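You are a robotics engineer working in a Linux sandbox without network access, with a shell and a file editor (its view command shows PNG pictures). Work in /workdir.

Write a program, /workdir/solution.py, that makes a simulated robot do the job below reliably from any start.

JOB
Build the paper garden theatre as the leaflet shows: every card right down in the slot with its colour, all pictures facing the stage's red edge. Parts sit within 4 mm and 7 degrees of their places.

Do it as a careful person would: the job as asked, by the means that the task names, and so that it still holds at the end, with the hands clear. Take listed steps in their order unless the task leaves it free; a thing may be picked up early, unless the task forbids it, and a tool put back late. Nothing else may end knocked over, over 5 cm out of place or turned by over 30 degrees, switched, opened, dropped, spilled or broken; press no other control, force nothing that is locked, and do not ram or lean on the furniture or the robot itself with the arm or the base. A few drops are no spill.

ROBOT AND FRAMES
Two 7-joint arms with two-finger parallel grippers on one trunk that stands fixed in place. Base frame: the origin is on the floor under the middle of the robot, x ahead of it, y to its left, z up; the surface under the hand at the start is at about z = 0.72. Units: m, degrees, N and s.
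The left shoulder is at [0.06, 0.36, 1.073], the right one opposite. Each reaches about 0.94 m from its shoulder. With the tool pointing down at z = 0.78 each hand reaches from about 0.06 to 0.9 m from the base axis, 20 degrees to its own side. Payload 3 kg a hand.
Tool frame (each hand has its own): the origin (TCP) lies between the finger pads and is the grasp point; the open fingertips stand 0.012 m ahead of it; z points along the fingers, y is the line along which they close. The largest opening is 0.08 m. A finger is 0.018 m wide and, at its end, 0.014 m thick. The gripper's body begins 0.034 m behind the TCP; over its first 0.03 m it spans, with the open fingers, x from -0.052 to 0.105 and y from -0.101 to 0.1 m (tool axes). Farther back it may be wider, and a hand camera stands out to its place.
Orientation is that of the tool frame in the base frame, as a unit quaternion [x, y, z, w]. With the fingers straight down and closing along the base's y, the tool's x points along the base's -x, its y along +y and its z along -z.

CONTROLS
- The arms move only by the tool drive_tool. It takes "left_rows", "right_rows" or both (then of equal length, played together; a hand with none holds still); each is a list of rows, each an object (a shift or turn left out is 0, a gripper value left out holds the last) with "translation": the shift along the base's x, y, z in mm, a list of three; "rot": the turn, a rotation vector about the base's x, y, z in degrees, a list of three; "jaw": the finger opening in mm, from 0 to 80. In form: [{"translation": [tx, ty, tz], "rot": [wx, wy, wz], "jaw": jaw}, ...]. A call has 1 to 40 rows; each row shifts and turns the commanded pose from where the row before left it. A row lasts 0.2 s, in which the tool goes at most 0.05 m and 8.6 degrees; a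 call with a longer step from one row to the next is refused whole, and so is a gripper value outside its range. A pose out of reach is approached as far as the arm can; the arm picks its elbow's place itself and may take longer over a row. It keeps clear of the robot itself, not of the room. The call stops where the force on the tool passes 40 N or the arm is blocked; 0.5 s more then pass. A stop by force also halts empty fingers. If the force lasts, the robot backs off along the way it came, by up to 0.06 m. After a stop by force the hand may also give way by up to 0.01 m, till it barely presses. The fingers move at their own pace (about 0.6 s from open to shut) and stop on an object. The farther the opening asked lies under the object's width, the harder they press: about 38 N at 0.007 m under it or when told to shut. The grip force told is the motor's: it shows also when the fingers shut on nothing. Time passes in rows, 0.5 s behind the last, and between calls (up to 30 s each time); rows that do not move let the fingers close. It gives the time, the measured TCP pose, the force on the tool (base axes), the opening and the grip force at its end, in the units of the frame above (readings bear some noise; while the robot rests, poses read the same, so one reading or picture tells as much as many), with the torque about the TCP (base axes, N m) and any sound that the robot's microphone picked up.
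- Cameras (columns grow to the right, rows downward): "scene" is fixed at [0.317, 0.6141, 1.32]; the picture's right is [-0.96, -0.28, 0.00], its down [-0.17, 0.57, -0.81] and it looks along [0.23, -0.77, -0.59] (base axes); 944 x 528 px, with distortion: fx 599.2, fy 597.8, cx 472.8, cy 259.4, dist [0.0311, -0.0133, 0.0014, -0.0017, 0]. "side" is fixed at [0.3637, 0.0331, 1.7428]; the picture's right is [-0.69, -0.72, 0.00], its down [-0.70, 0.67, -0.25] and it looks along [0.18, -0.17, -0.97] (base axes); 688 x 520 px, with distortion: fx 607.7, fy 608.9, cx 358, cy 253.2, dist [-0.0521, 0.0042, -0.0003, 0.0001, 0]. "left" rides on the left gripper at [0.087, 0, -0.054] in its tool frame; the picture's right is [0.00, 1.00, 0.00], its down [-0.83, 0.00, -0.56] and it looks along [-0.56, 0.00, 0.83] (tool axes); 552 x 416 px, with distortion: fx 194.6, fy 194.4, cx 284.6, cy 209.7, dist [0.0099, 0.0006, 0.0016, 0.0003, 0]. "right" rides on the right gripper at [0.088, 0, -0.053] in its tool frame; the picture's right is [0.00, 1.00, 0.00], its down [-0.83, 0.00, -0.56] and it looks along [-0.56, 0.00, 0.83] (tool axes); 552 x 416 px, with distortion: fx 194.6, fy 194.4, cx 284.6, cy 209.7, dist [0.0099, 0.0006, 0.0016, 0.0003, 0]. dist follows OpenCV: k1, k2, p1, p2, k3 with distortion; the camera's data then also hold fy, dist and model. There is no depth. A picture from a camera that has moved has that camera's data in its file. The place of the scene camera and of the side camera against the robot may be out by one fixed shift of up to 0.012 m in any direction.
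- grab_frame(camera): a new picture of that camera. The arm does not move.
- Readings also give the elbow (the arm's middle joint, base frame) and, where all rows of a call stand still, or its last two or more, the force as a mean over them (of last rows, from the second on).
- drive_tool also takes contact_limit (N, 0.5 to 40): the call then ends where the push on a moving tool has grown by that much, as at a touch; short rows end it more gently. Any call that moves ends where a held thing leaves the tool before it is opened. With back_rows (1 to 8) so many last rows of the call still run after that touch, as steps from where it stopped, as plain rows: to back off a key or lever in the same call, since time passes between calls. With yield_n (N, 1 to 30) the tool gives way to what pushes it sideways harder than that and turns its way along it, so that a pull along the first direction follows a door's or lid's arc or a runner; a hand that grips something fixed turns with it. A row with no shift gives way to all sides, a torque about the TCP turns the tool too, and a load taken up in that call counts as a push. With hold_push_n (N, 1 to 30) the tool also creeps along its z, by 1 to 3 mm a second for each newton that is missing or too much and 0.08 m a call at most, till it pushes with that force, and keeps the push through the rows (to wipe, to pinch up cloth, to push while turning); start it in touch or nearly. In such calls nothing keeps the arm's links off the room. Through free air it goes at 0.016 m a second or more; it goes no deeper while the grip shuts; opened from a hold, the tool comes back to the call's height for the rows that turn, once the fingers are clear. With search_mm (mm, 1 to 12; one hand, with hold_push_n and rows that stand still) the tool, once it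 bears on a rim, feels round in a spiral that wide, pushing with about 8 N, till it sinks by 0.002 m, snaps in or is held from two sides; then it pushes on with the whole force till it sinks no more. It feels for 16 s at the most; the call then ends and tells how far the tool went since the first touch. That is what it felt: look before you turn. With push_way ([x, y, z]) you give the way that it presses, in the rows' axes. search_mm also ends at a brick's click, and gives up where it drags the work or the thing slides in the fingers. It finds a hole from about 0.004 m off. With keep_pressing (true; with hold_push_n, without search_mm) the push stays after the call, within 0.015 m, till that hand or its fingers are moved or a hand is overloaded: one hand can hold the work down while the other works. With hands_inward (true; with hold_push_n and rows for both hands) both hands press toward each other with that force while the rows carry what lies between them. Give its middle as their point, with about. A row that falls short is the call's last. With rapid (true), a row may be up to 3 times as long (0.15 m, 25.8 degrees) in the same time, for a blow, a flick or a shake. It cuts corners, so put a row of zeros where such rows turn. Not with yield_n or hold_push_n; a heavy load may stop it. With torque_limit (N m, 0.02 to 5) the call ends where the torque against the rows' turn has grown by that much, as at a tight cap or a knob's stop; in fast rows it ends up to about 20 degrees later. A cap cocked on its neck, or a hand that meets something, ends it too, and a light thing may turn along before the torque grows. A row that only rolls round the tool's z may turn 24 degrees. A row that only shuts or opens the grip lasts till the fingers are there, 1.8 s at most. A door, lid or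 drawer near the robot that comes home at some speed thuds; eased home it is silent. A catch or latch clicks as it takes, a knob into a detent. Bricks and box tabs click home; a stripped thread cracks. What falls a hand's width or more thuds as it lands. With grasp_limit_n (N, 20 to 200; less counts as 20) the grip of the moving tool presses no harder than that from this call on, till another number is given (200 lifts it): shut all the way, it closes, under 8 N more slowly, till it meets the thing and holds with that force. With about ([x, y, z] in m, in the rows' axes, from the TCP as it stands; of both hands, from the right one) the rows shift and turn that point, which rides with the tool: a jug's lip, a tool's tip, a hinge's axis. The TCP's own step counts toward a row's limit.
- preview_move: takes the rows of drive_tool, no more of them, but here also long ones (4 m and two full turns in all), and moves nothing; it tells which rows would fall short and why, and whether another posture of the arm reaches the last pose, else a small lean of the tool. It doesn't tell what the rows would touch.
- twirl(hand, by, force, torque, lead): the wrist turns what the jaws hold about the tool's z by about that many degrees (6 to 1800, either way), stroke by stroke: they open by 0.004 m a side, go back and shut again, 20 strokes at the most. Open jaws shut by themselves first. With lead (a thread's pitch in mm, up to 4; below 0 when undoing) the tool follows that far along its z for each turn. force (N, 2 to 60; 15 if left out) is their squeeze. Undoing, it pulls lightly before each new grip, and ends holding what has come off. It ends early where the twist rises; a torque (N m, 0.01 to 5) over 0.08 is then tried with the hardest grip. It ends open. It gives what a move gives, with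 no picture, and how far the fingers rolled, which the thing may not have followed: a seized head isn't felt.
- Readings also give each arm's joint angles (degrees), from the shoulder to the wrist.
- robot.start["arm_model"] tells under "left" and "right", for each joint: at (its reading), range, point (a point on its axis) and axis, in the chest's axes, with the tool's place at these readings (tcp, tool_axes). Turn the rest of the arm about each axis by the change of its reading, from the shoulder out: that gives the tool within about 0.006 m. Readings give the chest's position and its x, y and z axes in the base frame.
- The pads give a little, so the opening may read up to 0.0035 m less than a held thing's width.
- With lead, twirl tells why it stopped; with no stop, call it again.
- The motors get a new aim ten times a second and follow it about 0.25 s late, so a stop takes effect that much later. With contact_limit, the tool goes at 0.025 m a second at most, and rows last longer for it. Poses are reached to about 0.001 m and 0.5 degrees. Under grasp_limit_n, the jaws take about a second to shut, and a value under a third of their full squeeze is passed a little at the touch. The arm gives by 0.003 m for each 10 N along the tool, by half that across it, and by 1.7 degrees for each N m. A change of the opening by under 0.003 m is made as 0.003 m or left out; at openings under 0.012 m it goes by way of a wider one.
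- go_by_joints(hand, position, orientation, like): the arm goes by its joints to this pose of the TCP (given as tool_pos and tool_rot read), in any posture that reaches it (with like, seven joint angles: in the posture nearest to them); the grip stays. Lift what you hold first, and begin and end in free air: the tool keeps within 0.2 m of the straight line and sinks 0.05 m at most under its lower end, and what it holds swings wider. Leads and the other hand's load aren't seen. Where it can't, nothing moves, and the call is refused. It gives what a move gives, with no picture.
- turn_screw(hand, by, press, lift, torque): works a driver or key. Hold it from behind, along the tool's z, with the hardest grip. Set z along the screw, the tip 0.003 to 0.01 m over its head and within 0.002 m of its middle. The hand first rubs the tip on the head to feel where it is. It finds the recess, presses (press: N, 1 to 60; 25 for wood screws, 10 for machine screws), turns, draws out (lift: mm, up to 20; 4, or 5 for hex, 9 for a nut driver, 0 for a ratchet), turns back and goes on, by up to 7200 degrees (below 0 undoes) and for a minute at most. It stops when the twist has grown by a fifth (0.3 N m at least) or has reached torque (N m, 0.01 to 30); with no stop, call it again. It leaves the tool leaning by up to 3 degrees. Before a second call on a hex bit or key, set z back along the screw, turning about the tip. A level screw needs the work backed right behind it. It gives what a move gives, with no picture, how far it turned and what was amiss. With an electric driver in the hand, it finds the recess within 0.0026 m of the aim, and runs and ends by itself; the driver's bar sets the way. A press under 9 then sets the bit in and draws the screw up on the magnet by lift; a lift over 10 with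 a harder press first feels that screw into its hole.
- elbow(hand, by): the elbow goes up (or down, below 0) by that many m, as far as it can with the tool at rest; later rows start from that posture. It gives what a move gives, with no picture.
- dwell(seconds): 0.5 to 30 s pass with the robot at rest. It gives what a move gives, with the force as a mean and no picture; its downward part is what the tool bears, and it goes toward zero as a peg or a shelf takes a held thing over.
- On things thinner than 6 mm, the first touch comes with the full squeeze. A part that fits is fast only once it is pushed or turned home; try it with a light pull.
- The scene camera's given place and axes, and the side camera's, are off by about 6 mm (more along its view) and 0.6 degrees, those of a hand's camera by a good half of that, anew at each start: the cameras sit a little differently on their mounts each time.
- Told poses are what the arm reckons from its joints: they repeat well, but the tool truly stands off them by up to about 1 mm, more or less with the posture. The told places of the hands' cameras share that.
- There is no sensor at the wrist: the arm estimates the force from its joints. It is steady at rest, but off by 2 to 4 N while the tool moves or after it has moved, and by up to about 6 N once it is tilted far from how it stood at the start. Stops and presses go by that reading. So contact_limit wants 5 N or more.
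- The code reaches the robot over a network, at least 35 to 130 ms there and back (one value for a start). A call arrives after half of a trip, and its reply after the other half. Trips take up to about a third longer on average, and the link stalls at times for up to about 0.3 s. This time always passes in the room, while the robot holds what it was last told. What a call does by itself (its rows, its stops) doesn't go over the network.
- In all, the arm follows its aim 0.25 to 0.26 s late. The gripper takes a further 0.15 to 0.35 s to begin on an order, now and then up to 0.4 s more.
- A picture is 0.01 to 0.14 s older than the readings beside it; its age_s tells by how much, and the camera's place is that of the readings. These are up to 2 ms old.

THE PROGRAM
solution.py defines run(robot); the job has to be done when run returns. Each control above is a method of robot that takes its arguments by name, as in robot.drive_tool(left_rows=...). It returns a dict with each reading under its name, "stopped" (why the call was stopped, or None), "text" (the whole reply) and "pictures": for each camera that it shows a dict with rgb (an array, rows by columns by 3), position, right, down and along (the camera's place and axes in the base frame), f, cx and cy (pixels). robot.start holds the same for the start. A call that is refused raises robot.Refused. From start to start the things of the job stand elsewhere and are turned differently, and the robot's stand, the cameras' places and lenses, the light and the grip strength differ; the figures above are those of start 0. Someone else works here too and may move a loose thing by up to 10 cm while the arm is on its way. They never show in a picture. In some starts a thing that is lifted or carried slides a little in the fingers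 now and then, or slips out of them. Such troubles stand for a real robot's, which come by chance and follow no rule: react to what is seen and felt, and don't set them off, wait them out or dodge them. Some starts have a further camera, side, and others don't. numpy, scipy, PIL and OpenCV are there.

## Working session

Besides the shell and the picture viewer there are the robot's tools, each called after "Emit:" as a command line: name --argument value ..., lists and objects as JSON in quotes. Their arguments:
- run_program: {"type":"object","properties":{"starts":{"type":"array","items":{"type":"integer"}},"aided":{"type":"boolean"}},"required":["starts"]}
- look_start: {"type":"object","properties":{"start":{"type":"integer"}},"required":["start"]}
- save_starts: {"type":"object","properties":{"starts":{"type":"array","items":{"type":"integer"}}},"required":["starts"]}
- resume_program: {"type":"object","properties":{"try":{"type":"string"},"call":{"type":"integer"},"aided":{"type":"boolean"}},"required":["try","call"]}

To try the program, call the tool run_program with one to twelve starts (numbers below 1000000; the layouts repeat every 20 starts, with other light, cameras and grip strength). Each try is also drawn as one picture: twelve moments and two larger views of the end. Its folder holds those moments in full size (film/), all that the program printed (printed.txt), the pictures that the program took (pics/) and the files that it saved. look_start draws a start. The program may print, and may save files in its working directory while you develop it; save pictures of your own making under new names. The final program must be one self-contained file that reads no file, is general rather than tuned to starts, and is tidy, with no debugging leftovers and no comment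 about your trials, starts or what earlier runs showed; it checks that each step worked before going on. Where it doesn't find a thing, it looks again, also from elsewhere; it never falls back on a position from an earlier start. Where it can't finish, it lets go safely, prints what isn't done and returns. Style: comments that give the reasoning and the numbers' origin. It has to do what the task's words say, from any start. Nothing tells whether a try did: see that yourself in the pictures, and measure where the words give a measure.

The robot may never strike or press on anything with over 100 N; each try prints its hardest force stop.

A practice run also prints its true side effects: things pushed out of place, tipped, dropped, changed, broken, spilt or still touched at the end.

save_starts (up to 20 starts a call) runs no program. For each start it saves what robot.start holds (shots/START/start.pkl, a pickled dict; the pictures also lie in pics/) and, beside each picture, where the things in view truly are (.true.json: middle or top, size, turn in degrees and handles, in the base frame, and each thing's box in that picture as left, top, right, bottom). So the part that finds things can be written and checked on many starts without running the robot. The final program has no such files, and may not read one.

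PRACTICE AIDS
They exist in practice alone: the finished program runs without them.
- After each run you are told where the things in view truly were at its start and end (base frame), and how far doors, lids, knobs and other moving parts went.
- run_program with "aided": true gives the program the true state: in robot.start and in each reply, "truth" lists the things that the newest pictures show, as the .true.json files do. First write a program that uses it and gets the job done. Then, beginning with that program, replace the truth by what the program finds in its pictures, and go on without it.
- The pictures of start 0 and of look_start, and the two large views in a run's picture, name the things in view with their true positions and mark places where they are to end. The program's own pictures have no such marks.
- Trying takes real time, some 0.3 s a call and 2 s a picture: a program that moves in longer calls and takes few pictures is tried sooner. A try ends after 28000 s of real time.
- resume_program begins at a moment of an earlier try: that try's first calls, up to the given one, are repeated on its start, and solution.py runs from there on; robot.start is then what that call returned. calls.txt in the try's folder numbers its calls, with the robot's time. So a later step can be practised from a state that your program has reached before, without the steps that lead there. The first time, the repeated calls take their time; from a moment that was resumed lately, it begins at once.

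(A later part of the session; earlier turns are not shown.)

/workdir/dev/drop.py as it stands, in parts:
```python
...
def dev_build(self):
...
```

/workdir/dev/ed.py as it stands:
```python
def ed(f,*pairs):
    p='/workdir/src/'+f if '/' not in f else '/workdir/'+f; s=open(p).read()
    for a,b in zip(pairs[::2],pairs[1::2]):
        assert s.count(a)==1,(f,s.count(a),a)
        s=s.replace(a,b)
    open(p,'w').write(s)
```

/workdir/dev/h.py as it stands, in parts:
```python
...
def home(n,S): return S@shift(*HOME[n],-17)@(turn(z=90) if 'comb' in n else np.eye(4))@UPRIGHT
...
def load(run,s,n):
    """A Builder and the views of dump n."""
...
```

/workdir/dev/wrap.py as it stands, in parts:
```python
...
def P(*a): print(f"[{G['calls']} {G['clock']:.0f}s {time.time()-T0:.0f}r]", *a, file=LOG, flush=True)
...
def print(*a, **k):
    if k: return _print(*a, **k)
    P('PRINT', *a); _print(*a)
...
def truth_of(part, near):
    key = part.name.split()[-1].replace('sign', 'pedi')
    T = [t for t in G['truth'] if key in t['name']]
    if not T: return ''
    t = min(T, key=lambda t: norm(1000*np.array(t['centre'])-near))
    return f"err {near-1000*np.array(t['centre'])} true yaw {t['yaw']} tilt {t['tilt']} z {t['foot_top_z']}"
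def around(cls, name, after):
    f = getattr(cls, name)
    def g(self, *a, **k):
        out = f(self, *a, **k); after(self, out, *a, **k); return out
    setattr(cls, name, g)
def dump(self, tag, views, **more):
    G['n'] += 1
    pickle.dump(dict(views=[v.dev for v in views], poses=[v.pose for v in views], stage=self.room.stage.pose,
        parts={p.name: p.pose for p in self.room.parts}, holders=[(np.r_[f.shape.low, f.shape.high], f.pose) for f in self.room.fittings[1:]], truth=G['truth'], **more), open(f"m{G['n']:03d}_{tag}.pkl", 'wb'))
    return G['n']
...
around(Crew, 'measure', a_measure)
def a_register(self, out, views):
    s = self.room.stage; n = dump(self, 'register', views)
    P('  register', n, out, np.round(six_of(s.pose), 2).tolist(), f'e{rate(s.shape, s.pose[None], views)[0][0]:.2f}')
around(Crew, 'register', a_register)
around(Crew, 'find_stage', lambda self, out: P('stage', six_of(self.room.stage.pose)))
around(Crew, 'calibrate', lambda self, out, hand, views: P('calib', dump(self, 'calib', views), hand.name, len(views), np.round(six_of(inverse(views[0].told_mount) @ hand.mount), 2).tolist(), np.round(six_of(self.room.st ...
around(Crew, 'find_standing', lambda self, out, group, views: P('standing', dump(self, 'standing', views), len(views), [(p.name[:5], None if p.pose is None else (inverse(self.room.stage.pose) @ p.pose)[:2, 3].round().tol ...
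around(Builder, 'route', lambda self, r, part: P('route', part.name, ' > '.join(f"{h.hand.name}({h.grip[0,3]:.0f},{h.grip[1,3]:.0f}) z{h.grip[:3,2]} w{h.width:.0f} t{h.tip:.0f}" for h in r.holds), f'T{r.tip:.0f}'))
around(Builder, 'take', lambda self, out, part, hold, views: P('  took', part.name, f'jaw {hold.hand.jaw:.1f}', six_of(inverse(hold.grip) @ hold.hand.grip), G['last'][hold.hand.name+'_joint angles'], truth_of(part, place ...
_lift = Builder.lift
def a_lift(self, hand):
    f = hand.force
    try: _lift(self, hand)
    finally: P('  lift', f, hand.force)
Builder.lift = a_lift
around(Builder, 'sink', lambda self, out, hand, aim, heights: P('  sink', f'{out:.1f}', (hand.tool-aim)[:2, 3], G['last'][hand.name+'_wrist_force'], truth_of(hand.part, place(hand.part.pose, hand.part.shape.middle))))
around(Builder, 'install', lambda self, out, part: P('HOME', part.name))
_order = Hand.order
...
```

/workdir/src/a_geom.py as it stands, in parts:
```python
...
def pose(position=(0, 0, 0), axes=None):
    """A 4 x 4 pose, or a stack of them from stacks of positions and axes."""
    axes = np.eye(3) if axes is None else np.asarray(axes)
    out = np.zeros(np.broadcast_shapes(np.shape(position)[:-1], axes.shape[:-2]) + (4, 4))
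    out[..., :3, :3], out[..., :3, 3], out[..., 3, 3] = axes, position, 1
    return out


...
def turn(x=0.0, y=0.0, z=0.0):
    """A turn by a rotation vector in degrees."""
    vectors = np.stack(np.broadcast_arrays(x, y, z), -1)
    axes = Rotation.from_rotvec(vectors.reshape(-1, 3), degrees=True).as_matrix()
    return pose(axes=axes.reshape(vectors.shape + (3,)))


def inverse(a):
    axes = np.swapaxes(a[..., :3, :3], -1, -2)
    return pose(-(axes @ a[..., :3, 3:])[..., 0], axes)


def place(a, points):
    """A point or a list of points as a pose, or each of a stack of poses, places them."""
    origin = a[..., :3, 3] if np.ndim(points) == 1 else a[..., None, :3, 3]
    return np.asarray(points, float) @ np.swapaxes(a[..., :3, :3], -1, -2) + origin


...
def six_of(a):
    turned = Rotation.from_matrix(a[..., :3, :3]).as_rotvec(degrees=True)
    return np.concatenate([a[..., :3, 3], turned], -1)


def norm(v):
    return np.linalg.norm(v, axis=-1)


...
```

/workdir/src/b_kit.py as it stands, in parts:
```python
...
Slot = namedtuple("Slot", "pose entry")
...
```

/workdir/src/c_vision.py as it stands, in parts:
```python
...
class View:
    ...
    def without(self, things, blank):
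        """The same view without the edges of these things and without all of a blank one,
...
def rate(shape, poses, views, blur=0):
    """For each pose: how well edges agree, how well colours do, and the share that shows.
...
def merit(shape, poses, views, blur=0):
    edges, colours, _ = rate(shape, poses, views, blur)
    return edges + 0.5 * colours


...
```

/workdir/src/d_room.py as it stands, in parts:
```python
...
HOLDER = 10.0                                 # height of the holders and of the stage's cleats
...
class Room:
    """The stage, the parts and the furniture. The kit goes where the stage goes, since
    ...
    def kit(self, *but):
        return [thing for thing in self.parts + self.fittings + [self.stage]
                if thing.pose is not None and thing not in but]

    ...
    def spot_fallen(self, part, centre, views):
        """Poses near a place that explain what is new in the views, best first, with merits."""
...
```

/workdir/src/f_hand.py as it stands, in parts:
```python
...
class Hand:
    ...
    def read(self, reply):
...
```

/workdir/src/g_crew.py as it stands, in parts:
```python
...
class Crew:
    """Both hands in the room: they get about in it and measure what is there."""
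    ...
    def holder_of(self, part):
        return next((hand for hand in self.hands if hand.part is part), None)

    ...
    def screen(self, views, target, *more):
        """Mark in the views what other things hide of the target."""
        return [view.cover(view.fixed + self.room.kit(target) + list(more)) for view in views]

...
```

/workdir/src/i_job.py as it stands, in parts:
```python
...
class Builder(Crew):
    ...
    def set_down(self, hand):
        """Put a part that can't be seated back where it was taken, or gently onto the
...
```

```bash
cd /workdir; cat src/h_*.py; 
```

```text
# ---------------------------------------------------------------------------
# Which hand takes a part how
# ---------------------------------------------------------------------------

STANDOFF = 55.0   # from here the fingers come straight in
LIFT = 25.0       # enough to be out of any slot
TIGHT = 2.0       # the least air round the fingers: twice what a measured place may be off

# One hand's hold on a part. 'tip' is by how much the part is tipped as it is taken,
# 'meeting' where the other hand presents it, if it comes from there.
Hold = namedtuple("Hold", "hand grip width tip meeting")


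def crowding(air):
    """What it costs to have only so many mm of room."""
    return np.where(air < TIGHT, np.inf, np.maximum(5.5 - air, 0) / 4)


class Site:
    """What each grip costs one hand where a part is taken or set. Loose things may be
    in the way, at the price of moving them first."""

    def __init__(self, hand, part, where, grips, fixed, loose=(), seating=False):
        # Out at arm's length a standing card may be tipped in the play of its slot. A wide
        # one jams in its holder then, so it may only be set that way.
        most = 9 if part.kind == "figure" else 4.5 * seating
        tips = np.unique(most * (where[2, 1] > 0.95) * np.linspace(-1, 1, 7))
        tools = (where @ tipped(tips))[:, None] @ grips.poses
        costs = np.full(tools.shape[:2], np.inf)
        usable = (tools[..., 2, 2] < 0.1) & ((grips.widths == CARD) | (tips == 0)[:, None] & (not seating))
        costs[usable] = np.maximum(hand.strain(tools[usable]), hand.strain(shift(z=2 * LIFT) @ tools[usable]))
        costs += 2 * np.abs(tips)[:, None] / max(most, 1)
        choice = costs.argmin(0), np.arange(len(grips.poses))
        self.tools, self.costs, self.tips = tools[choice], costs[choice], tips[choice[0]]
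        self.widths, self.fixed, self.loose, self.seating = grips.widths, fixed, loose, seating
        self.jaws = opening(grips.widths, self.tips, 0 if seating else part.shape.high[1])
        self.known = np.full(len(self.costs), np.nan)

    def solids(self, which):
        """The gripper at these grips, and on its ways to and from them."""
        # Fingertips that take a card by its edges are meant to touch what it lies on.
        tools = shift(z=3.0 * (self.widths[which] > CARD)) @ self.tools[which]
        stages = [tools, shift(z=LIFT / 2) @ tools, shift(z=LIFT) @ tools]
        if not self.seating:
            stages += [tools @ shift(z=-STANDOFF / 2), tools @ shift(z=-STANDOFF)]
        return gripper(np.concatenate(stages), np.tile(self.jaws[which], len(stages)))

    def air(self, which, things):
        return gaps(self.solids(which), things, 5.5).reshape(-1, len(which)).min(0)

    def crowding(self, which):
        new = which[np.isnan(self.known[which])]
        if len(new):
            self.known[new] = crowding(self.air(new, self.fixed))
        new = new[np.isfinite(self.known[new])]
        for thing in self.loose if len(new) else ():
            self.known[new] += np.minimum(crowding(self.air(new, [thing])), 4)
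        return self.known[which]


class Route:
    """The holds that bring a part from where it is into a slot: one if that can be, else
    with one or two hand-overs, as for a card that lies flat and is first taken by its edges.
    There are no holds if there is no way."""

    def __init__(self, crew, part, slot, grips, loose):
        self.room, self.part, self.things = crew.room, part, crew.room.kit(part) + crew.room.furniture
        holder = crew.holder_of(part)
        if holder:
            grips = Grips(*map(np.concatenate, zip(([holder.grip], [holder.width], [0.0]), grips)))
        self.grips, self.by_faces = grips, np.where(grips.widths > CARD, np.inf, grips.costs)
        fixed = [thing for thing in self.things if thing not in loose]
        self.picks = {hand: Site(hand, part, part.pose, grips, fixed, loose) for hand in crew.hands}
        self.seats = {hand: Site(hand, part, crew.room.pose_of(slot), grips, self.things, seating=True)
                      for hand in crew.hands}
        if holder:
            # The grip that it has is the only first one, and costs nothing more.
            for pick in self.picks.values():
                pick.costs[:], pick.known[:], pick.tips[:] = np.inf, 0, 0
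            self.picks[holder].costs[0] = 0
        _, self.holds, self.tip = min(self.direct() or self.handed_over() or [(0, [], 0)], key=lambda way: way[0])
        self.blockers = []
        if self.holds and loose:
            pick = self.picks[self.holds[0].hand]
            first = np.flatnonzero((grips.poses == self.holds[0].grip).all((1, 2)))[:1]
            self.blockers = [thing for thing in loose if pick.air(first, [thing])[0] < TIGHT]
            self.needed = [Thing("hand", solid.shape, where) for solid in pick.solids(first) for where in solid.pose]

    def hold(self, hand, index, meeting=None):
        tip = self.picks[hand].tips[index] if meeting is None else 0.0
        return Hold(hand, self.grips.poses[index], self.grips.widths[index], tip, meeting)

    def direct(self):
        ways = []
        for hand, pick in self.picks.items():
            seat = self.seats[hand]
            best, total = cheapest(self.by_faces + pick.costs + seat.costs,
                                   lambda i: pick.crowding(i) + seat.crowding(i))
            ways += [(cost, [self.hold(hand, i)], seat.tips[i]) for i, cost in zip(best, total)]
        return ways

    def varied(self, costs, extra, count):
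        """The cheapest grips that clearly differ from each other, with their totals."""
        costs, poses = costs.copy(), self.grips.poses
        for _ in range(count):
            best, total = cheapest(costs, extra)
            if not len(best):
                return
            yield best[0], total[0]
            costs[(distance_between(poses, poses[best[0]]) < self.part.shape.span / 8)
                  & (angle_between(poses, poses[best[0]]) < 25)] = np.inf

    def sharing(self, hold, which):
        """What it costs to take these grips while the other hand has its hold."""
        poses, giver = self.grips.poses[which], opening(hold.width)
        takers = gripper(np.concatenate([poses, poses @ shift(z=-20)]), opening(CARD))
        air = gaps(takers, gripper(hold.grip, giver) + gripper(hold.grip @ shift(z=-20), giver), 10.0)
        return crowding(air.reshape(2, -1).min(0) - 2)

    def meeting(self, hold, grip):
        """Where the two hands can meet with ease, over the free front of the board, each
        pointing toward the other; with what that costs."""
        right, left = (hold.grip, grip)[::-hold.hand.side]
        across = unit(right[:3, 2] - left[:3, 2])
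        down = unit(right[:3, 2] + left[:3, 2] + 0.01 * np.cross(across, right[:3, 1] + 0.1 * right[:3, 0]))
        frame = pose((right[:3, 3] + left[:3, 3]) / 2, np.c_[np.cross(down, across), across, -down])
        y, z, yaw, roll, pitch = grid([0, -50, 50], [130, 170, 210, 250], [0, -25, 25], [0, -20, 20],
                                      np.arange(0, 360, 20)).T
        poses = (pose(place(self.room.stage.pose, np.c_[0 * y - 125, y, z]))
                 @ turn(z=yaw) @ turn(x=roll) @ turn(y=pitch) @ inverse(frame))
        costs = z / 300 + sum(np.maximum(hand.strain(poses @ g), hand.strain(poses @ g @ shift(z=-STANDOFF)))
                              for hand, g in ((hold.hand, hold.grip), (hold.hand.other, grip)))

        def cramped(i):
            movers = gripper(poses[i] @ hold.grip, 80) + gripper(poses[i] @ grip, 80)
            movers.append(Thing("load", self.part.shape, poses[i]))
            return np.where(gaps(movers, self.things, MARGIN + SAG) < MARGIN + SAG, np.inf, 0)

        best, total = cheapest(costs, cramped)
        return (poses[best[0]], total[0]) if len(best) else (None, np.inf)

    def onward(self, hold, total, last):
        """Holds in which the other hand can take over, and then seat the part if it is the last."""
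        hand, seat = hold.hand.other, self.seats[hold.hand.other]
        # Fingers that point the same way can't both be there.
        costs = np.where(self.grips.poses[:, :3, 2] @ hold.grip[:3, 2] > 0.3, np.inf, self.by_faces)
        extra = lambda i: self.sharing(hold, i) + (seat.crowding(i) if last else 0)
        for index, cost in self.varied(costs + (seat.costs if last else 0), extra, 3 if last else 6):
            meeting, strain = self.meeting(hold, self.grips.poses[index])
            if meeting is not None:
                yield self.hold(hand, index, meeting), total + cost + strain / 2, seat.tips[index]

    def handed_over(self):
        firsts = [(self.hold(hand, index), cost) for hand, pick in self.picks.items()
                  for index, cost in self.varied(self.grips.costs + pick.costs, pick.crowding, 6)]
        firsts.sort(key=lambda first: first[1])
        ways = [(total, [first, last], tip) for first, cost in firsts
                for last, total, tip in self.onward(first, cost, True)]
        for first, cost in firsts:
            ways = ways or [(total, [first, middle, last], tip)
                            for middle, more, _ in self.onward(first, cost, False)
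                            for last, total, tip in self.onward(middle, more, True)]
        return ways
```

```bash
cd /workdir; cat src/i_*.py; 
```

```text
# ---------------------------------------------------------------------------
# The job
# ---------------------------------------------------------------------------

TRIES = 12   # setbacks that one part may have


class Builder(Crew):

    def __init__(self, robot):
        super().__init__(robot)
        self.grips = {}
        self.tasks = []      # parts with their slots; each waits for those after it
        self.wedged = set()  # parts that were in the way and couldn't be moved

    def route(self, part, slot):
        """A route that leaves all else alone, or else one that has other cards moved first."""
        if part not in self.grips:
            self.grips[part] = Grips(*map(np.concatenate, zip(face_grips(part.shape), edge_grips(part.shape))))
        busy = self.wedged | {task[0] for task in self.tasks}
        for loose in ([], [other for other in self.room.parts if other.pose is not None and other not in busy]):
            route = Route(self, part, slot, self.grips[part], loose)
            if route.holds:
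                return route
        raise NoWay(f"there is no way to get the {part.name} from where it is into its slot")

    def clearing(self, route):
        """The task that takes one card out of a route's way: into an empty holder, which
        keeps to the leaflet's order, or failing that into its own slot."""
        room, part = self.room, route.blockers[-1]
        if room.is_home(part) and part.kind != "figure":
            # What rests on it comes off first.
            part = [other for other in [part] + room.of_kind("comb", "sign") if room.is_home(other)][-1]
        slots = [other.holder for other in room.of_kind(part.kind) if other.holder]
        slots.sort(key=lambda slot: distance_between(slot.pose, part.holder.pose))
        for slot in slots + [part.seat]:
            there = Thing("card", part.shape, shift(z=[0, LIFT, 2 * LIFT]) @ room.pose_of(slot))
            if gaps([there], route.needed + [other for other in room.parts if other.pose is not None]).min() > 6:
                return part, slot
        self.wedged.add(route.blockers[-1])
        raise Trouble(f"there is no place for the {part.name} out of the way")

    def update(self, part, views):
        """Measure a part again; if it isn't where it was, it counts as lost."""
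        part.last, part.pose = part.pose, self.measure(part, views, part.pose)
        if part.pose is None:
            raise Trouble(f"the {part.name} is not where it was")

    def update_held(self, hand, views):
        """Measure a part in one hand from the other's views. Between the pads it can
        only have slid and turned in their plane."""
        part = hand.part
        x, z, yaw = grid(*[np.arange(-24, 25, 3)] * 2, np.arange(-80, 81, 4)).T
        hopes = hand.tool @ shift(x, 0, z) @ turn(y=yaw) @ inverse(hand.grip)
        views = self.screen(views, part)
        hopes = np.r_[part.pose[None], shortlist(part.shape, [hopes], views, 4, 6, 6)]
        where = self.measure(part, views, climb(part.shape, hopes, views, 2.0, (3, 2, 1, 0))[0][0])
        if where is None:
            raise Trouble(f"the {part.name} doesn't show in the {hand.name} hand")
        part.pose, hand.grip = where, inverse(where) @ hand.tool

    def show(self, hand):
        """Hold a card up to the other hand, to see how it sits in the fingers."""
        self.park(hand.other)
        part, grip = hand.part, hand.grip
        y, z, yaw = grid([0, 70 * hand.side], [180, 220, 260], np.arange(-90, 91, 30)).T
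        tools = pose(place(self.room.stage.pose, np.c_[0 * y - 125, y, z]), (turn(z=yaw) @ hand.tool)[:, :3, :3])
        facing = -hand.side * (tools @ inverse(grip))[:, 1, 2]
        costs = hand.strain(tools) + z / 300 + np.abs(yaw) / 120 - 2 * np.maximum(facing, -0.8 * facing)
        best, _ = cheapest(costs, lambda i: np.where(self.air(hand, tools[i]) < MARGIN, np.inf, 0))
        if len(best):
            self.travel(hand, tools[best[0]])
        self.update_held(hand, self.look(hand.other, part, part.pose, hand.other.tool))
        # Across the pads the fingers know better than the other arm's camera.
        hand.grip = grip @ step(six_of(inverse(grip) @ hand.grip) * (1, 0, 1, 0, 1, 0))
        self.park(hand.other)

    def take(self, part, hold, views):
        """Grip a part where it rests, or where the other hand holds it, and get it clear."""
        hand, giver = hold.hand, hold.hand.other
        aim = lambda: part.pose @ tipped(hold.tip) @ hold.grip
        self.travel(hand, aim() @ shift(z=-STANDOFF))
        # One more view from right before the grip makes up for changes since the others.
        views = views + [hand.view()]
        if giver.part:
            self.update_held(giver, views)
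        else:
            self.update(part, views)
        goal, by_edges = aim(), hold.width > CARD
        if angle_between(goal, hand.tool) > 10 or distance_between(goal @ shift(z=-STANDOFF), hand.tool) > 15:
            raise Trouble(f"the {part.name} is not quite where it was")
        hand.move(goal @ shift(z=-STANDOFF + 5), jaw=opening(hold.width, hold.tip, part.shape.high[1]), still=2)
        idle = hand.force
        try:
            touched = hand.feel(goal @ shift(z=-6))
            if not touched and by_edges:
                # Down to what it lies on, then back by as much as the arm gave at the touch.
                if hand.feel(goal @ shift(z=3), limit=5.0, pace=1.0):
                    hand.move(hand.tool @ shift(z=-1.5), still=2)
            elif touched or hand.feel(goal):
                raise Trouble(f"the fingers met something on their way to the {part.name}")
            hand.shut(hold.width)
            if abs(hand.jaw - hold.width) > (6 if by_edges else 1.5):
                raise Trouble(f"the grip on the {part.name} is {hand.jaw:.1f} mm wide, not {hold.width:.1f}")
        except Trouble:
            self.let_go(hand, hold.width, goal @ shift(z=-STANDOFF))
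            raise
        # The pads square the card up to them; what is left is its shift and turn between them.
        hand.grip = hold.grip @ step(six_of(inverse(goal) @ hand.tool) * (1, 0, 1, 0, 1, 0))
        hand.width = hold.width
        if giver.part:
            giver.part, hand.part = None, part
            self.let_go(giver, giver.width, giver.tool @ shift(z=-STANDOFF - 20))
            self.park(giver)
        else:
            hand.part = part
            self.lift(hand, idle)

    def lift(self, hand, idle):
        """Draw a part up. If it jams in its holder, the loose board comes along."""
        start = hand.tool
        hand.move(shift(z=LIFT + 2) @ start, pace=3.0)
        # The joints' friction reads 2 to 4 N against the last move, so end going down, as
        # for the idle reading. One end of the board weighs 7 N.
        hand.move(shift(z=LIFT) @ start, still=2)
        if hand.force[2] > idle[2] - 5:
            return
        # Set the board down again. A touch on the way shows that the part was free after all.
        if self.sink(hand, start, (12, 0)) > 5:
            hand.move(shift(z=LIFT) @ start, pace=3.0)
            return
        name = hand.part.name
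        self.let_go(hand, hand.width, start @ shift(z=-STANDOFF))
        raise Trouble(f"the {name} sticks")

    def let_go(self, hand, width, away):
        hand.part = None
        hand.drive([{"jaw": min(max(opening(width), hand.jaw + 8), 80)}, {}])
        hand.move(away, pace=12.0)
        if hand.jaw > opening(CARD) + 3:
            hand.set_jaw(opening(CARD))

    def sink(self, hand, aim, heights):
        """Lower a part over its place, mending the sideways error at each height on the
        way. Tells how far above its place it ends."""
        for height in heights:
            if hand.feel(shift(z=height) @ aim):
                break
        return hand.tool[2, 3] - aim[2, 3]

    def rub_in(self, hand, aim, along, lowest):
        """Work a comb down onto wide cards that lean. Their tops may be 6 mm off, and the
        mouths of its notches catch 4.5 mm; once caught, they follow it back to the middle."""
        for side in (2.5, -2.5, 4, -4, 5.5, -5.5):
            # The arm gives 1.2 mm for 4 N, enough to drag a card along.
            height = hand.tool[2, 3] - aim[2, 3]
            hand.move(shift(z=height - 1.2) @ pose(side * along) @ aim, pace=1.5)
            if self.sink(hand, pose(side * along) @ aim, (4.0,)) < 5.5:
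                return self.sink(hand, aim, (3.5, lowest))
        return hand.tool[2, 3] - aim[2, 3]

    def seat(self, hand, slot, tip, searching):
        """Set the held part into a slot and let go of it."""
        part, entry = hand.part, slot.entry
        aim = lambda: self.room.pose_of(slot) @ tipped(tip) @ hand.grip
        self.travel(hand, shift(z=entry + SAG + 14) @ aim())
        self.register([hand.view()])
        # A tipped card would jam when it leans by more than the slot's play; it drops
        # the rest of the way. A tab is in after 4 mm, a notch only in its second half.
        lowest = max(1.0, entry - 1 / np.tan(np.radians(abs(tip) + 0.1)))
        inside = max(entry - 4 if entry <= TAB else 5.0, lowest + 1)
        axes = self.room.pose_of(slot)[:3, :3]
        # The slots take a card from 1 mm off across and 2 mm off along.
        offsets = [(0, 0), (0, 1.2), (0, -1.2), (2.5, 0), (-2.5, 0), (2.5, 1.2), (-2.5, -1.2)]
        for along, across in offsets if searching else offsets[:1]:
            goal = pose(axes @ (along, 0, across)) @ aim()
            height = self.sink(hand, goal, (entry + 9, entry + 5, entry + 2, entry - 3, lowest))
            if slot is part.seat and part.kind == "comb" and inside <= height < 14:
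                height = self.rub_in(hand, goal, axes[:, 0], lowest)
            if height < inside:
                self.let_go(hand, CARD, shift(z=STANDOFF - 10) @ hand.tool)
                part.pose = self.room.pose_of(slot)
                return
            # If it has slid down in the fingers, it may stand at the slot's bottom after all.
            hand.move(shift(z=height + entry + 5) @ goal, pace=6.0)
            if height > entry + 3:
                break
        raise Trouble(f"the {part.name} doesn't go into its slot")

    def pick(self, part, slot):
        """Look at a resting part and take it. Returns the route; there is none if the part
        is in the slot already, and nothing is taken if others have to be moved first."""
        if part.pose is None:
            self.hunt(part)
        hand, route = None, self.route(part, slot)
        # What a look shows may call for another grip, or for the other hand and its own look.
        for _ in range(2):
            first = route.holds[0]
            if first.hand is not hand and not route.blockers:
                hand = first.hand
                self.park(hand.other)
                views = self.look(hand, part, part.pose, part.pose @ first.grip)
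                self.update(part, views)
                if self.room.sits_in(part, slot):
                    return None
                if distance_between(part.pose, part.last) > 2 or angle_between(part.pose, part.last) > 3:
                    route = self.route(part, slot)
        if not route.blockers:
            self.take(part, route.holds[0], views)
        return route

    def bring(self, part, slot):
        """Bring a part into a slot and see that it sits there, or return a task that has
        to come first."""
        hand = self.holder_of(part)
        again = hand is not None
        if again and hand.width == CARD:
            self.show(hand)
        route = self.route(part, slot) if again else self.pick(part, slot)
        if route and route.blockers:
            return self.clearing(route)
        if route:
            for hold in route.holds[1:]:
                giver = hold.hand.other
                self.travel(giver, hold.meeting @ giver.grip)
                views = self.look(hold.hand, part, part.pose, part.pose @ hold.grip)
                self.update_held(giver, views)
                self.take(part, hold, views)
            hand = route.holds[-1].hand
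            self.seat(hand, slot, route.tip, again)
            self.update(part, self.look(hand, part, part.pose, hand.tool))
            if not self.room.sits_in(part, slot):
                off, _, turned = self.room.misplacement(part, slot)
                raise Trouble(f"the {part.name} is {off:.1f} mm and {turned:.1f} degrees off")
        # The combs will set a leaning card upright, and others keep their distance anyway.
        part.pose = self.room.pose_of(slot)
        return None

    def recover(self):
        """After a setback: open empty fingers, and see where the board is."""
        for hand in self.hands:
            if not hand.part and hand.jaw < opening(CARD) - 3:
                hand.move(shift(z=LIFT) @ hand.tool, pace=12.0)
                hand.set_jaw(opening(CARD))
        free = [hand for hand in self.hands if not hand.part]
        self.check_stage(min(free, key=lambda hand: distance_between(hand.tool, self.room.stage.pose)))

    def build(self):
        """Work through the parts that aren't home, until all are or one has had its tries."""
        setbacks = dict.fromkeys(self.room.parts, 0)
        while True:
            self.tasks = self.tasks or [(part, part.seat) for part in self.room.parts if not self.room.is_home(part)][:1]
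            if not self.tasks or setbacks[self.tasks[-1][0]] >= TRIES:
                return
            part, slot = self.tasks[-1]
            try:
                first = self.bring(part, slot)
                setbacks[part] += bool(first) / 2
                self.tasks = self.tasks + [first] if first else self.tasks[:-1]
            except Trouble as trouble:
                print(f"{trouble}; looking again")
                setbacks[part] += 3 if isinstance(trouble, NoWay) else 1
                if isinstance(trouble, NoWay) and len(self.tasks) > 1 and part.pose is not None \
                        and not self.holder_of(part):
                    self.wedged.add(self.tasks.pop()[0])
                with contextlib.suppress(Trouble):
                    self.recover()

    def set_down(self, hand):
        """Put a part that can't be seated back where it was taken, or gently onto the
        board's free front."""
        part = hand.part
        tools = [part.last @ hand.grip]
        for y, tool in itertools.product((0, -50, 50), (self.room.pose_of(part.seat) @ hand.grip, hand.tool)):
            spot = place(self.room.stage.pose, (-150, y, -STAGE_HEIGHT))
            card = place(tool @ inverse(hand.grip), part.shape.skin)
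            tools.append(pose(spot - np.r_[card[:, :2].mean(0), card[:, 2].min()]) @ tool)
        for tool in tools:
            above = shift(z=LIFT + SAG) @ tool
            if np.isfinite(hand.strain(above)) and self.air(hand, above[None])[0] > 3:
                self.travel(hand, above)
                self.sink(hand, tool, (15, 8, -2))
                self.let_go(hand, hand.width, hand.tool @ shift(z=-STANDOFF))
                return

    def finish(self):
        """Leave both hands empty and clear of the work."""
        for hand in sorted(self.hands, key=lambda hand: hand.part is not None):
            try:
                if hand.part:
                    self.set_down(hand)
                self.park(hand)
            except Trouble as trouble:
                print(trouble)


def run(robot):
    builder = Builder(robot)
    try:
        builder.survey()
        builder.build()
    except Trouble as trouble:
        print(trouble)
    builder.finish()
    left = [part.name for part in builder.room.parts if not builder.room.is_home(part)]
    print("Not done: " + ", ".join(left) if left else "The theatre is built.")
```

```bash
cd /workdir; cat dev/drop.py dev/salt.py dev/h.py dev/hunt.py dev/t17.py dev/t18.py dev/t19.py dev/dig.py dev/ed.py dev/t11.py
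```

```text
# ===== injected drops (development only) =====
DROP_P = 0.25
def inject(spy, k):
    B = G.get('B')
    if not B: return
    if 'dice' not in G: G['dice'] = np.random.default_rng(int(spy.start['pictures']['scene']['rgb'][::7, ::7].sum()) + SALT); G['plan'] = {}
    dice = G['dice']
    for h in B.hands:
        rows = k.get(h.name + '_rows')
        if not rows or not h.part or h.width > CARD or 'contact_limit' in k: continue
        run = np.cumsum([norm(np.array(r.get('translation', [0, 0, 0]))) for r in rows])
        if h.part.name not in G['plan']: G['plan'][h.part.name] = dice.uniform(30, 300) if dice.random() < DROP_P else 1e9
        left = G['plan'][h.part.name]; G['plan'][h.part.name] -= run[-1]
        if left < run[-1]:
            i = max(int(np.searchsorted(run, left)) - 2, 0); G['plan'][h.part.name] = 1e9
            spy.r.drive_tool(**{h.name + '_rows': rows[:i] + [dict(rows[i], jaw=9)] + rows[i + 1:i + 4]}); G['calls'] += 1
            k[h.name + '_rows'] = [{'jaw': 0}]; P('INJECT', h.part.name)
_init = Builder.__init__
def a_init(self, robot): _init(self, robot); G['B'] = self
Builder.__init__ = a_init
def dev_build(self):
    for part in self.room.parts:
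        for n in range(4):
            if self.room.is_home(part): break
            try: self.install(part)
            except Trouble as trouble:
                P('TROUBLE', trouble); self.recover()
                if 'no way to get' in str(trouble) or 'not to be found' in str(trouble): break
        if not self.room.is_home(part):
            P('GIVEUP', part.name); part.last = None
Builder.build = dev_build
SALT = 0
import sys,pickle,time,os,glob
for f in sorted(glob.glob('/workdir/src/[a-z]_*.py')): exec(compile(open(f).read(),f,'exec'))
np.set_printoptions(precision=2,suppress=True,linewidth=200)
def save(name,rgb): cv2.imwrite(f'/workdir/v/{name}.png',np.clip(rgb,0,255).astype(np.uint8)[...,::-1])
def L(run,s,n): return pickle.load(open(f'/workdir/runs/{run:03d}_start{s}/{n}.pkl','rb'))
OFF={0:(0,0),1:(150,100),13:(150,100),2:(100,-100),3:(150,-50),4:(50,50),10:(50,50),5:(50,0),19:(50,0),6:(50,-50),7:(-50,0),8:(-50,-50),16:(-50,-50),9:(50,-100),11:(0,100),12:(0,100),14:(-50,100),15:(0,-100),17:(0,50),18:(150,50)}
def true_stage(s): o=OFF[s%20]; return shift(610+o[0],-120+o[1],743)
HOME={'bird':(-70,-208),'tree':(5,-140),'butterfly':(-70,-276),'lupin':(-145,-344),'tulip':(-145,-208),'daisy':(-145,-276),'watering can':(-70,-344),'toadstool':(-70,-140),'rose':(-145,-140),'gate':(5,-208),'backdrop':(82,200),'green arch':(-92,200),'yellow arch':(24,200),'purple arch':(-150,200),'pink arch':(-34,200),'right comb':(-30,315),'left comb':(-30,360),'sign':(75,-290)}
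def home(n,S): return S@shift(*HOME[n],-17)@(turn(z=90) if 'comb' in n else np.eye(4))@UPRIGHT
def V(run,s,n,h,M=None,things=()):
    p=L(run,s,n); hp=p[h+'_hand']; T=pose(1000*np.array(hp[0]),Rotation.from_quat(hp[1]).as_matrix())
    v=View(p,T); v.jaw=hp[2]*1000
    if M is not None: v.pose=v.anchor@M[0]; v.white=M[1]
    return v.cover(gripper(T,v.jaw)[:-1]+list(things))
_VI=View.__init__
def _vi(s,picture,tool):
    _VI(s,picture,tool); s.picture=picture
View.__init__=_vi
def _rgb(s):
    p=s.picture; f,cx,cy=p['f'],p['cx'],p['cy']
    maps=cv2.initUndistortRectifyMap(np.array([[f,0,cx],[0,p.get('fy',f),cy],[0,0,1]]),np.array(p['dist'],float),None,np.array([[2*f,0,2*cx],[0,2*f,2*cy],[0,0,1]]),s.size.tolist(),cv2.CV_32FC1)
    return cv2.remap(np.ascontiguousarray(p['rgb']),*maps,cv2.INTER_CUBIC)
View.rgb=property(_rgb)
def overlay(v,things,col=(0,255,255),gain=1.0,im=None):
    if im is None: im=np.clip(v.rgb*gain,0,255).astype(np.uint8)
    for t in things:
        for r in t.shape.rings:
            c=place(inverse(v.pose)@t.pose,np.c_[r,np.full(len(r),t.shape.faces[1])])
            if c[:,2].min()>10: cv2.polylines(im,[np.int32(8*(c[:,:2]/c[:,2:]*v.f+v.centre))],True,col,1,cv2.LINE_AA,shift=3)
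    return im

import glob as _g
def load(run,s,n):
    """A Builder and the views of dump n."""
    d=f'/workdir/runs/{run:03d}_start{s}/'; D=pickle.load(open(_g.glob(d+f'm{n:03d}_*.pkl')[0],'rb'))
    class R: start=pickle.load(open('/workdir/shots/0/start.pkl','rb'))
    B=Builder(R); B.room.set_stage(D['stage'])
    for p in B.room.parts: p.pose=D['parts'][p.name]
    for half,w in D['holders']: B.room.fittings.append(Thing('holder',(Block(-half,half,0,HOLDER,-8,8) if np.ndim(half)==0 else Block(half[0],half[2],half[1],half[3],-8,8)),where=w))
    for p in B.room.parts: p.holder=Slot(inverse(D['stage'])@home(p.name,D['stage']),HOLDER)
    views=[]
    for q,w in zip(D['views'],D['poses']):
        v=View(dict(q['cam'],rgb=cv2.imread(d+f"p{q['n']:03d}.png")[...,::-1]),q['tool']); v.pose=w; v.white=q['white']; v.fixed=gripper(q['tool'],q['jaw'])[:-1]+gripper(*q['other']); v.n=q['n']; views.append(v)
    part=next((p for p in B.room.parts if p.name==D.get('part')),None)
    return B,views,part,D
def crops(views,things,centre,half=200,gain=1.3):
    out=[]
    for v in views:
        c=place(inverse(v.pose),centre); px=np.int32(np.clip(c[:2]/c[2]*v.f+v.centre,half,v.size-half))
        out.append(overlay(v,things,gain=gain)[px[1]-half:px[1]+half,px[0]-half:px[0]+half])
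    return np.hstack(out)
def ground_heights(room, part, corner):
    heights = np.zeros((400, 400), np.float32)
    outlines = [place(thing.pose, thing.shape.skin) for thing in room.kit(part) + room.furniture[:2]]
    for points in sorted(outlines, key=lambda points: points[:, 2].max()):
        cv2.fillConvexPoly(heights, cv2.convexHull(np.int32((points[:, :2] - corner) / 2)), float(points[:, 2].max()))
    return heights

def fallen_poses(room, part, spots, yaw, dice, heights, corner):
    shape, count = part.shape, len(spots)
    rim = at_level(np.vstack([along_edge(shape.rings[-1], shape.span / 8)[0], shape.spots[::3]]))
    kind = dice.choice(5, count, p=(0.25, 0.15, 0.2, 0.1, 0.3))
    slope = np.choose(kind, (0, dice.uniform(3, 30, count), dice.uniform(30, 90, count), 90, 90))
    yaws = np.where(kind == 4, dice.normal(yaw, 6, count), dice.uniform(0, 360, count))
    poses = (shift(*spots.T) @ turn(z=yaws) @ turn(x=slope) @ turn(z=dice.uniform(0, 360, count))
             @ turn(y=[0, 180])[dice.integers(2, size=count)] @ pose(-shape.middle))
    points = place(poses, rim)
    cells = np.int32((points[..., :2] - corner) / 2).clip(0, 399)
    poses[:, 2, 3] += (heights[cells[..., 1], cells[..., 0]] - points[..., 2]).max(1) + CARD / 2
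    return poses

def spot(B, part, centre, views, rounds=int(os.environ.get('R',16)), count=10000):
    room, shape, dice = B.room, part.shape, np.random.default_rng(1)
    fresh = [view.without(room.kit(part)) for view in views]
    corner = centre[:2] - 400; heights = ground_heights(room, part, corner)
    poses, merits = np.zeros((0, 4, 4)), np.zeros(0)
    blur = int(os.environ.get('BL',5))
    for i in range(rounds):
        if i < rounds // 3 or i % 3 == 0:
            spots = centre[:2] + dice.normal(0, 55, (count, 2))
        else:
            spots = place(poses[dice.integers(300, size=count)], shape.middle)[:, :2] + dice.normal(0, shape.span / 8, (count, 2))
        new = fallen_poses(room, part, spots[norm(spots - centre[:2]) < 130], 90, dice, heights, corner)
        poses, merits = np.r_[poses, new], np.r_[merits, merit(shape, new, fresh, blur)]
        best = np.argsort(-merits)[:3000]; poses, merits = poses[best], merits[best]
    poses = best_apart(shape, poses, merits, 400, shape.span / 12)
    spread = np.array([4, 4, 4, 8, 8, 8])
    poses, merits = climb(shape, poses, fresh, spread, (5, 4, 3), 30)
    slots = np.array([room.seat_of(part)] + [thing.pose for thing in room.fittings[1:]])
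    slots = best_apart(shape, slots, merit(shape, slots, fresh, 3), 3, 1)
    poses = np.r_[best_apart(shape, poses, merits, 40, shape.span / 12), slots]
    return climb(shape, poses, fresh, spread * 0.7, (4, 3, 3, 2, 2, 1, 1, 0))
exec(open('dev/h.py').read())
# true poses for the hunt cases -> dev/cases.pkl
def true_pose(B,views,part,t):
    sh=part.shape; c=1000*np.array(t['centre']); dice=np.random.default_rng(0); n=60000
    R=Rotation.random(n*6,random_state=1).as_matrix()
    tilt=arccos(R[:,2,1]); R=R[np.abs(tilt-t['tilt'])<4][:n]
    P=pose(c+(0,0,1)+dice.normal(0,1,(len(R),3)),R)@pose(-sh.middle)
    h=best_apart(sh,P,merit(sh,P,views,3),16,4)
    h,m=climb(sh,h,views,np.array([1,1,1,4,4,4]),(3,2,2,1,1,0))
    ok=norm(place(h,sh.middle)-c)<4.5
    return (h[ok][0],m[ok][0]) if ok.any() else (None,0)
if __name__=='__main__':
  cases=pickle.load(open('dev/cases.pkl','rb')) if os.path.exists('dev/cases.pkl') else {}
  ims=[]
  for a in sys.argv[1:]:
    run,s,n=map(int,a.split(':')); B,views,part,D=load(run,s,n); views=B.screen(views[:4],part)
    key=part.name.split()[-1]; c=place(D['guess'],part.shape.middle)
    t=min([t for t in D['truth'] if key in t['name']],key=lambda t:norm(1000*np.array(t['centre'])-c))
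    w,m=true_pose(B,views,part,t)
    if w is None: print(a,'none'); continue
    cases[run,s,n]=w; part.pose=w
    print(a,part.name,'true',round(m,2),[x.round(2).tolist() for x in rate(part.shape,w[None],views)],'found',merit(part.shape,D['guess'][None],views).round(2))
    best=sorted(views,key=lambda v:-rate(part.shape,w[None],[v])[2][0])[:2]
    ims.append(cv2.resize(crops(best,[part],place(w,part.shape.middle),half=110 if part.shape.span<100 else 200),(400,200)))
  pickle.dump(cases,open('dev/cases.pkl','wb'))
  ims+=[ims[0]*0]*(-len(ims)%4); save('a',np.vstack([np.hstack(ims[i:i+4]) for i in range(0,len(ims),4)]))
exec(open('dev/h.py').read()); exec(open('dev/hunt.py').read())
cases=pickle.load(open('dev/cases.pkl','rb'))
for k,((run,s,n),w) in enumerate(cases.items()):
    if k%2!=int(sys.argv[1]): continue
    B,views,part,D=load(run,s,n); views=B.screen(views[:4],part,B.room.furniture[2]); t=time.time()
    c=place(w,part.shape.middle)+(25,-20,0)
    h,m=spot(B,part,c,views); sh=part.shape
    d=norm(place(h,sh.skin[::5])-place(w,sh.skin[::5])).max(1); d2=norm(place(h@turn(y=180),sh.skin[::5])-place(w,sh.skin[::5])).max(1)
    far=norm(place(h,sh.middle)-place(w,sh.middle))>sh.span/3
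    print(run,s,n,part.name,f'top {m[0]:.2f} off {d[0]:.0f} flip {d2[0]:.0f} rank',np.argmax(d<5) if (d<5).any() else None,f'true {merit(sh,w[None],[v.without(B.room.kit(part)) for v in views])[0]:.2f} far {m[far].max() if far.any() else 0:.2f} t{time.time()-t:.0f}',flush=True)
exec(open('dev/h.py').read()); exec(open('dev/hunt.py').read())
cases=pickle.load(open('dev/cases.pkl','rb')); ims=[]
for a in sys.argv[1:]:
    run,s,n=map(int,a.split(':')); w=cases[run,s,n]
    B,views,part,D=load(run,s,n); views=B.screen(views[:4],part,B.room.furniture[2])
    h,m=spot(B,part,place(w,part.shape.middle)+(25,-20,0),views); part.pose=h[0]
    print(place(inverse(B.room.stage.pose)@h[0],part.shape.middle),[[round(float(x[0]),2) for x in rate(part.shape,h[:1],[v])] for v in views])
    ims.append(crops(views,[part],place(h[0],part.shape.middle),half=150))
save('a',np.vstack(ims))
import re,sys,glob
run=int(sys.argv[1])
for d in ([f'/workdir/runs/{run:03d}_start{s}' for s in sys.argv[2:]] or sorted(glob.glob(f'/workdir/runs/{run:03d}_*'))):
    print('==',d[-10:]); cur=[]; bad=False
    for l in open(d+'/log.txt'):
        m=re.match(r'\[(\d+) \d+s \d+r\]\s+(.*)',l)
        if not m: print(l.rstrip()[:150]); continue
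        c,t=m[1],m[2]
        if t.startswith('route'):
            hs=re.findall(r'(left|right)\(.*?w(\d+)',t); cur.append('R'+'>'.join(h[0]+w for h,w in hs))
        elif t.startswith('measure'):
            q=re.match(r'measure (\d+) .*?(NONE|\]) e.*err \[(.*?)\].*tilt (\d+)',t)
            if q:
                e=max(abs(float(x)) for x in q[3].split())
                if q[2]=='NONE' or e>2.5: cur.append(f"m{q[1]}{'N' if q[2]=='NONE' else ''}:{e:.0f}")
                elif q[4]!='0' and not any(x==f't{q[4]}' for x in cur): cur.append(f't{q[4]}')
        elif t.startswith(('TROUBLE','PRINT')):
            t=re.sub(r'TROUBLE |PRINT |the | from where.*|; looking again| on their way.*','',t); cur.append(f'@{c}<{t}>'); bad=True
        elif t.startswith('INJECT'): cur.append('INJ')
        elif t.startswith('took'): cur.append('took')
        elif t.startswith('sink'): cur.append('s'+t.split()[1].split('.')[0])
        elif t.startswith('STOP') and 'changed by' not in t: cur.append(f'@{c}STOP:'+('block' if 'blocked' in t else 'slip' if 'left the' in t else 'force' if 'passed' in t else t[30:70])); bad=True
        elif t.startswith('register') and 'False' in t: cur.append('noreg')
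        elif t.startswith(('HOME','GIVEUP')):
            if bad or len(cur)>5: print(' ',t,':',re.sub(r'<[a-z ]+ slipped out of \w+ hand>','<slip>',' '.join(cur))[:420])
            cur=[]; bad=False
        elif t.startswith('END'): print(' ',t,' '.join(cur)[:200])
def ed(f,*pairs):
    p='/workdir/src/'+f if '/' not in f else '/workdir/'+f; s=open(p).read()
    for a,b in zip(pairs[::2],pairs[1::2]):
        assert s.count(a)==1,(f,s.count(a),a)
        s=s.replace(a,b)
    open(p,'w').write(s)
exec(open('dev/h.py').read())
class R: start=pickle.load(open('shots/0/start.pkl','rb'))
B=Builder(R); parts=B.room.parts
for s in map(int,sys.argv[1:]):
    S=true_stage(s); B.room.__init__(); B.room.parts=parts
    for p in parts: p.pose=None
    B.room.set_stage(S)
    for p in parts: p.pose=home(p.name,S); B.room.add_holder(p)
    o=''; t=time.time()
    for p in parts:
        try:
            r=B.route(p,p.seat)
            o+=p.name[:4]+':'+'>'.join(f"{h.hand.name[0]}({h.grip[0,3]:.0f},{h.grip[1,3]:.0f},{np.degrees(np.arctan2(h.grip[0,2],-h.grip[1,2])):.0f}{'+' if h.grip[2,1]>0 else '-'})"+(f't{h.tip:.0f}' if h.tip else '') for h in r.holds)+(f'T{r.tip:.0f}' if r.tip else '')+('B%d'%len(r.blockers) if r.blockers else '')+' '
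        except Trouble as e: o+=p.name+':NONE '
        p.pose=B.room.pose_of(p.seat)
    print(s,OFF[s],round(time.time()-t),o,flush=True)
```

```bash
cd /workdir; cat > /tmp/e.py <<'EOF'
exec(open('dev/ed.py').read())
ed('dev/wrap.py',
"""def a_register(self, out, views):
    s = self.room.stage; n = dump(self, 'register', views)
    P('  register', n, out, np.round(six_of(s.pose), 2).tolist(), f'e{rate(s.shape, s.pose[None], views)[0][0]:.2f}')
around(Crew, 'register', a_register)
""","""_register = Crew.register
def a_register(self, views, reach=36):
    s = self.room.stage; before = s.pose; ok = False
    try: _register(self, views, reach); ok = True
    finally:
        n = dump(self, 'register', views)
        P('  register', n, ok, np.round(six_of(s.pose), 2).tolist(), np.round(six_of(inverse(before) @ s.pose), 1).tolist(), f'e{rate(s.shape, s.pose[None], views)[0][0]:.2f}')
Crew.register = a_register
_spot = Room.spot_fallen
def a_spot(self, part, centre, views):
    poses, merits = _spot(self, part, centre, views)
    class Me: room = self
    n = dump(Me, 'spot', views, part=part.name, centre=centre, last=part.last, guess=poses[0])
    P('  spot', n, part.name, np.round(merits[:5], 2).tolist(), truth_of(part, place(poses[0], part.shape.middle)))
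    return poses, merits
Room.spot_fallen = a_spot
""",
"""around(Builder, 'route', lambda self, r, part: P('route', part.name, ' > '.join(f"{h.hand.name}({h.grip[0,3]:.0f},{h.grip[1,3]:.0f}) z{h.grip[:3,2]} w{h.width:.0f} t{h.tip:.0f}" for h in r.holds), f'T{r.tip:.0f}'))
""","""_route = Builder.route
def a_route(self, part, slot):
    t = time.process_time(); hand = self.holder_of(part)
    n = dump(self, 'route', [], part=part.name, slot=tuple(slot), held=hand and (hand.name, hand.grip, hand.width), tools=[h.tool for h in self.hands])
    try: r = _route(self, part, slot)
    except Trouble: P('noroute', n, part.name); raise
    P('route', part.name, ' > '.join(f"{h.hand.name}({h.grip[0,3]:.0f},{h.grip[1,3]:.0f}) z{h.grip[:3,2]} w{h.width:.0f} t{h.tip:.0f}" for h in r.holds), f'T{r.tip:.0f}', n, 'blockers', [b.name for b in r.blockers], f'{time.process_time()-t:.0f}cpu')
    return r
Builder.route = a_route
""",
"""def a_lift(self, hand):
    f = hand.force
    try: _lift(self, hand)
    finally: P('  lift', f, hand.force)""","""def a_lift(self, hand, idle):
    try: _lift(self, hand, idle)
    finally: P('  lift', idle, hand.force)""",
"""around(Builder, 'install', lambda self, out, part: P('HOME', part.name))""",
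"""around(Builder, 'bring', lambda self, out, part, slot: P('CLEAR' if out else 'HOME' if slot is part.seat else 'PARKED', part.name, out and out[0].name))""",
"parts={p.name: p.pose for p in self.room.parts},","parts={p.name: p.pose for p in self.room.parts}, homes={p.name: p.holder and tuple(p.holder) for p in self.room.parts},",
)
ed('dev/h.py',"    for p in B.room.parts: p.holder=Slot(inverse(D['stage'])@home(p.name,D['stage']),HOLDER)\n","    for p in B.room.parts: p.holder=Slot(*D['homes'][p.name]) if D.get('homes',{}).get(p.name) else Slot(inverse(D['stage'])@home(p.name,D['stage']),HOLDER)\n")
ed('dev/dig.py',"('HOME','GIVEUP')","('HOME','GIVEUP','CLEAR','PARKED')")
s=open('dev/drop.py').read()
s=s[:s.index('def dev_build')]+'''def dev_build(self):
    """Go on with the other parts where one has had its tries."""
    global TRIES
    TRIES = 7
    skip = set(); home = self.room.is_home
    while True:
        self.room.is_home = lambda part: part in skip or home(part)
        _build(self)
        self.room.is_home = home
        if not self.tasks: return
        part = self.tasks[0][0]; skip.add(part); P('GIVEUP', part.name)
        for hand in self.hands:
            if hand.part:
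                with contextlib.suppress(Trouble): self.set_down(hand)
                if hand.part: return
        for p, _ in self.tasks: p.last = None
        self.tasks = []
_build = Builder.build
Builder.build = dev_build
'''
open('dev/drop.py','w').write(s)
open('dev/t18.py','w').write('''exec(open('dev/h.py').read())
cases=pickle.load(open('dev/cases.pkl','rb'))
for k,((run,s,n),w) in enumerate(cases.items()):
    if k%2!=int(sys.argv[1]): continue
    B,views,part,D=load(run,s,n); part.pose=None; views=[v.without(B.room.kit(part),B.room.leaflet) for v in B.screen(views[:4],part)]; t=time.time()
    c=place(w,part.shape.middle)+(25,-20,0)
    h,m=B.room.spot_fallen(part,c,views); sh=part.shape; o=np.argsort(-m); h,m=h[o],m[o]
    d=norm(place(h,sh.skin[::5])-place(w,sh.skin[::5])).max(1); d2=norm(place(h@turn(y=180),sh.skin[::5])-place(w,sh.skin[::5])).max(1)
    far=norm(place(h,sh.middle)-place(w,sh.middle))>sh.span/3
    print(run,s,n,part.name,f'top {m[0]:.2f} off {d[0]:.0f} flip {d2[0]:.0f} rank',np.argmax(d<5) if (d<5).any() else None,f'true {merit(sh,w[None],views)[0]:.2f} far {m[far].max() if far.any() else 0:.2f} t{time.time()-t:.0f}',flush=True)
''')
EOF
python3 /tmp/e.py; dev/mk.sh dev/wrap.py; (export OMP_NUM_THREADS=1 OPENBLAS_NUM_THREADS=1; python3 dev/t18.py 0 > /tmp/o0 2>&1 & python3 dev/t18.py 1 > /tmp/o1 2>&1; wait); cat /tmp/o0 /tmp/o1
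```

```text
2004 solution.py
17 1 35 watering can top 0.68 off 1 flip 32 rank 0 true 0.82 far 0.49 t14
17 14 14 bird top 0.53 off 1 flip 32 rank 0 true 0.70 far 0.43 t13
17 2 37 watering can top 0.93 off 0 flip 31 rank 0 true 0.94 far 0.60 t13
17 3 40 toadstool top 0.66 off 1 flip 31 rank 0 true 0.81 far 0.55 t14
17 3 88 left comb top 0.99 off 153 flip 2 rank 1 true 1.00 far 0.00 t13
17 8 19 butterfly top 0.67 off 1 flip 30 rank 0 true 0.67 far 0.45 t14
17 9 29 tulip top 0.98 off 1 flip 26 rank 0 true 0.99 far 0.56 t13
18 100 43 rose top 0.52 off 1 flip 28 rank 0 true 0.67 far 0.46 t16
18 118 13 bird top 0.57 off 4 flip 31 rank 0 true 0.54 far 0.34 t14
17 1 52 gate top 0.79 off 1 flip 33 rank 0 true 0.78 far 0.12 t15
17 2 11 bird top 0.64 off 1 flip 32 rank 0 true 0.61 far 0.22 t13
17 3 31 daisy top 0.64 off 1 flip 29 rank 0 true 0.65 far 0.53 t14
17 3 56 gate top 0.67 off 2 flip 32 rank 0 true 0.66 far 0.52 t15
17 8 11 bird top 0.76 off 0 flip 32 rank 0 true 0.77 far 0.52 t11
17 8 32 tulip top 0.97 off 1 flip 26 rank 0 true 0.99 far 0.73 t15
17 9 82 pink arch top 0.74 off 3 flip 144 rank 0 true 0.74 far 0.61 t15
18 103 53 backdrop top 0.69 off 194 flip 287 rank None true 0.84 far 0.69 t8
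```

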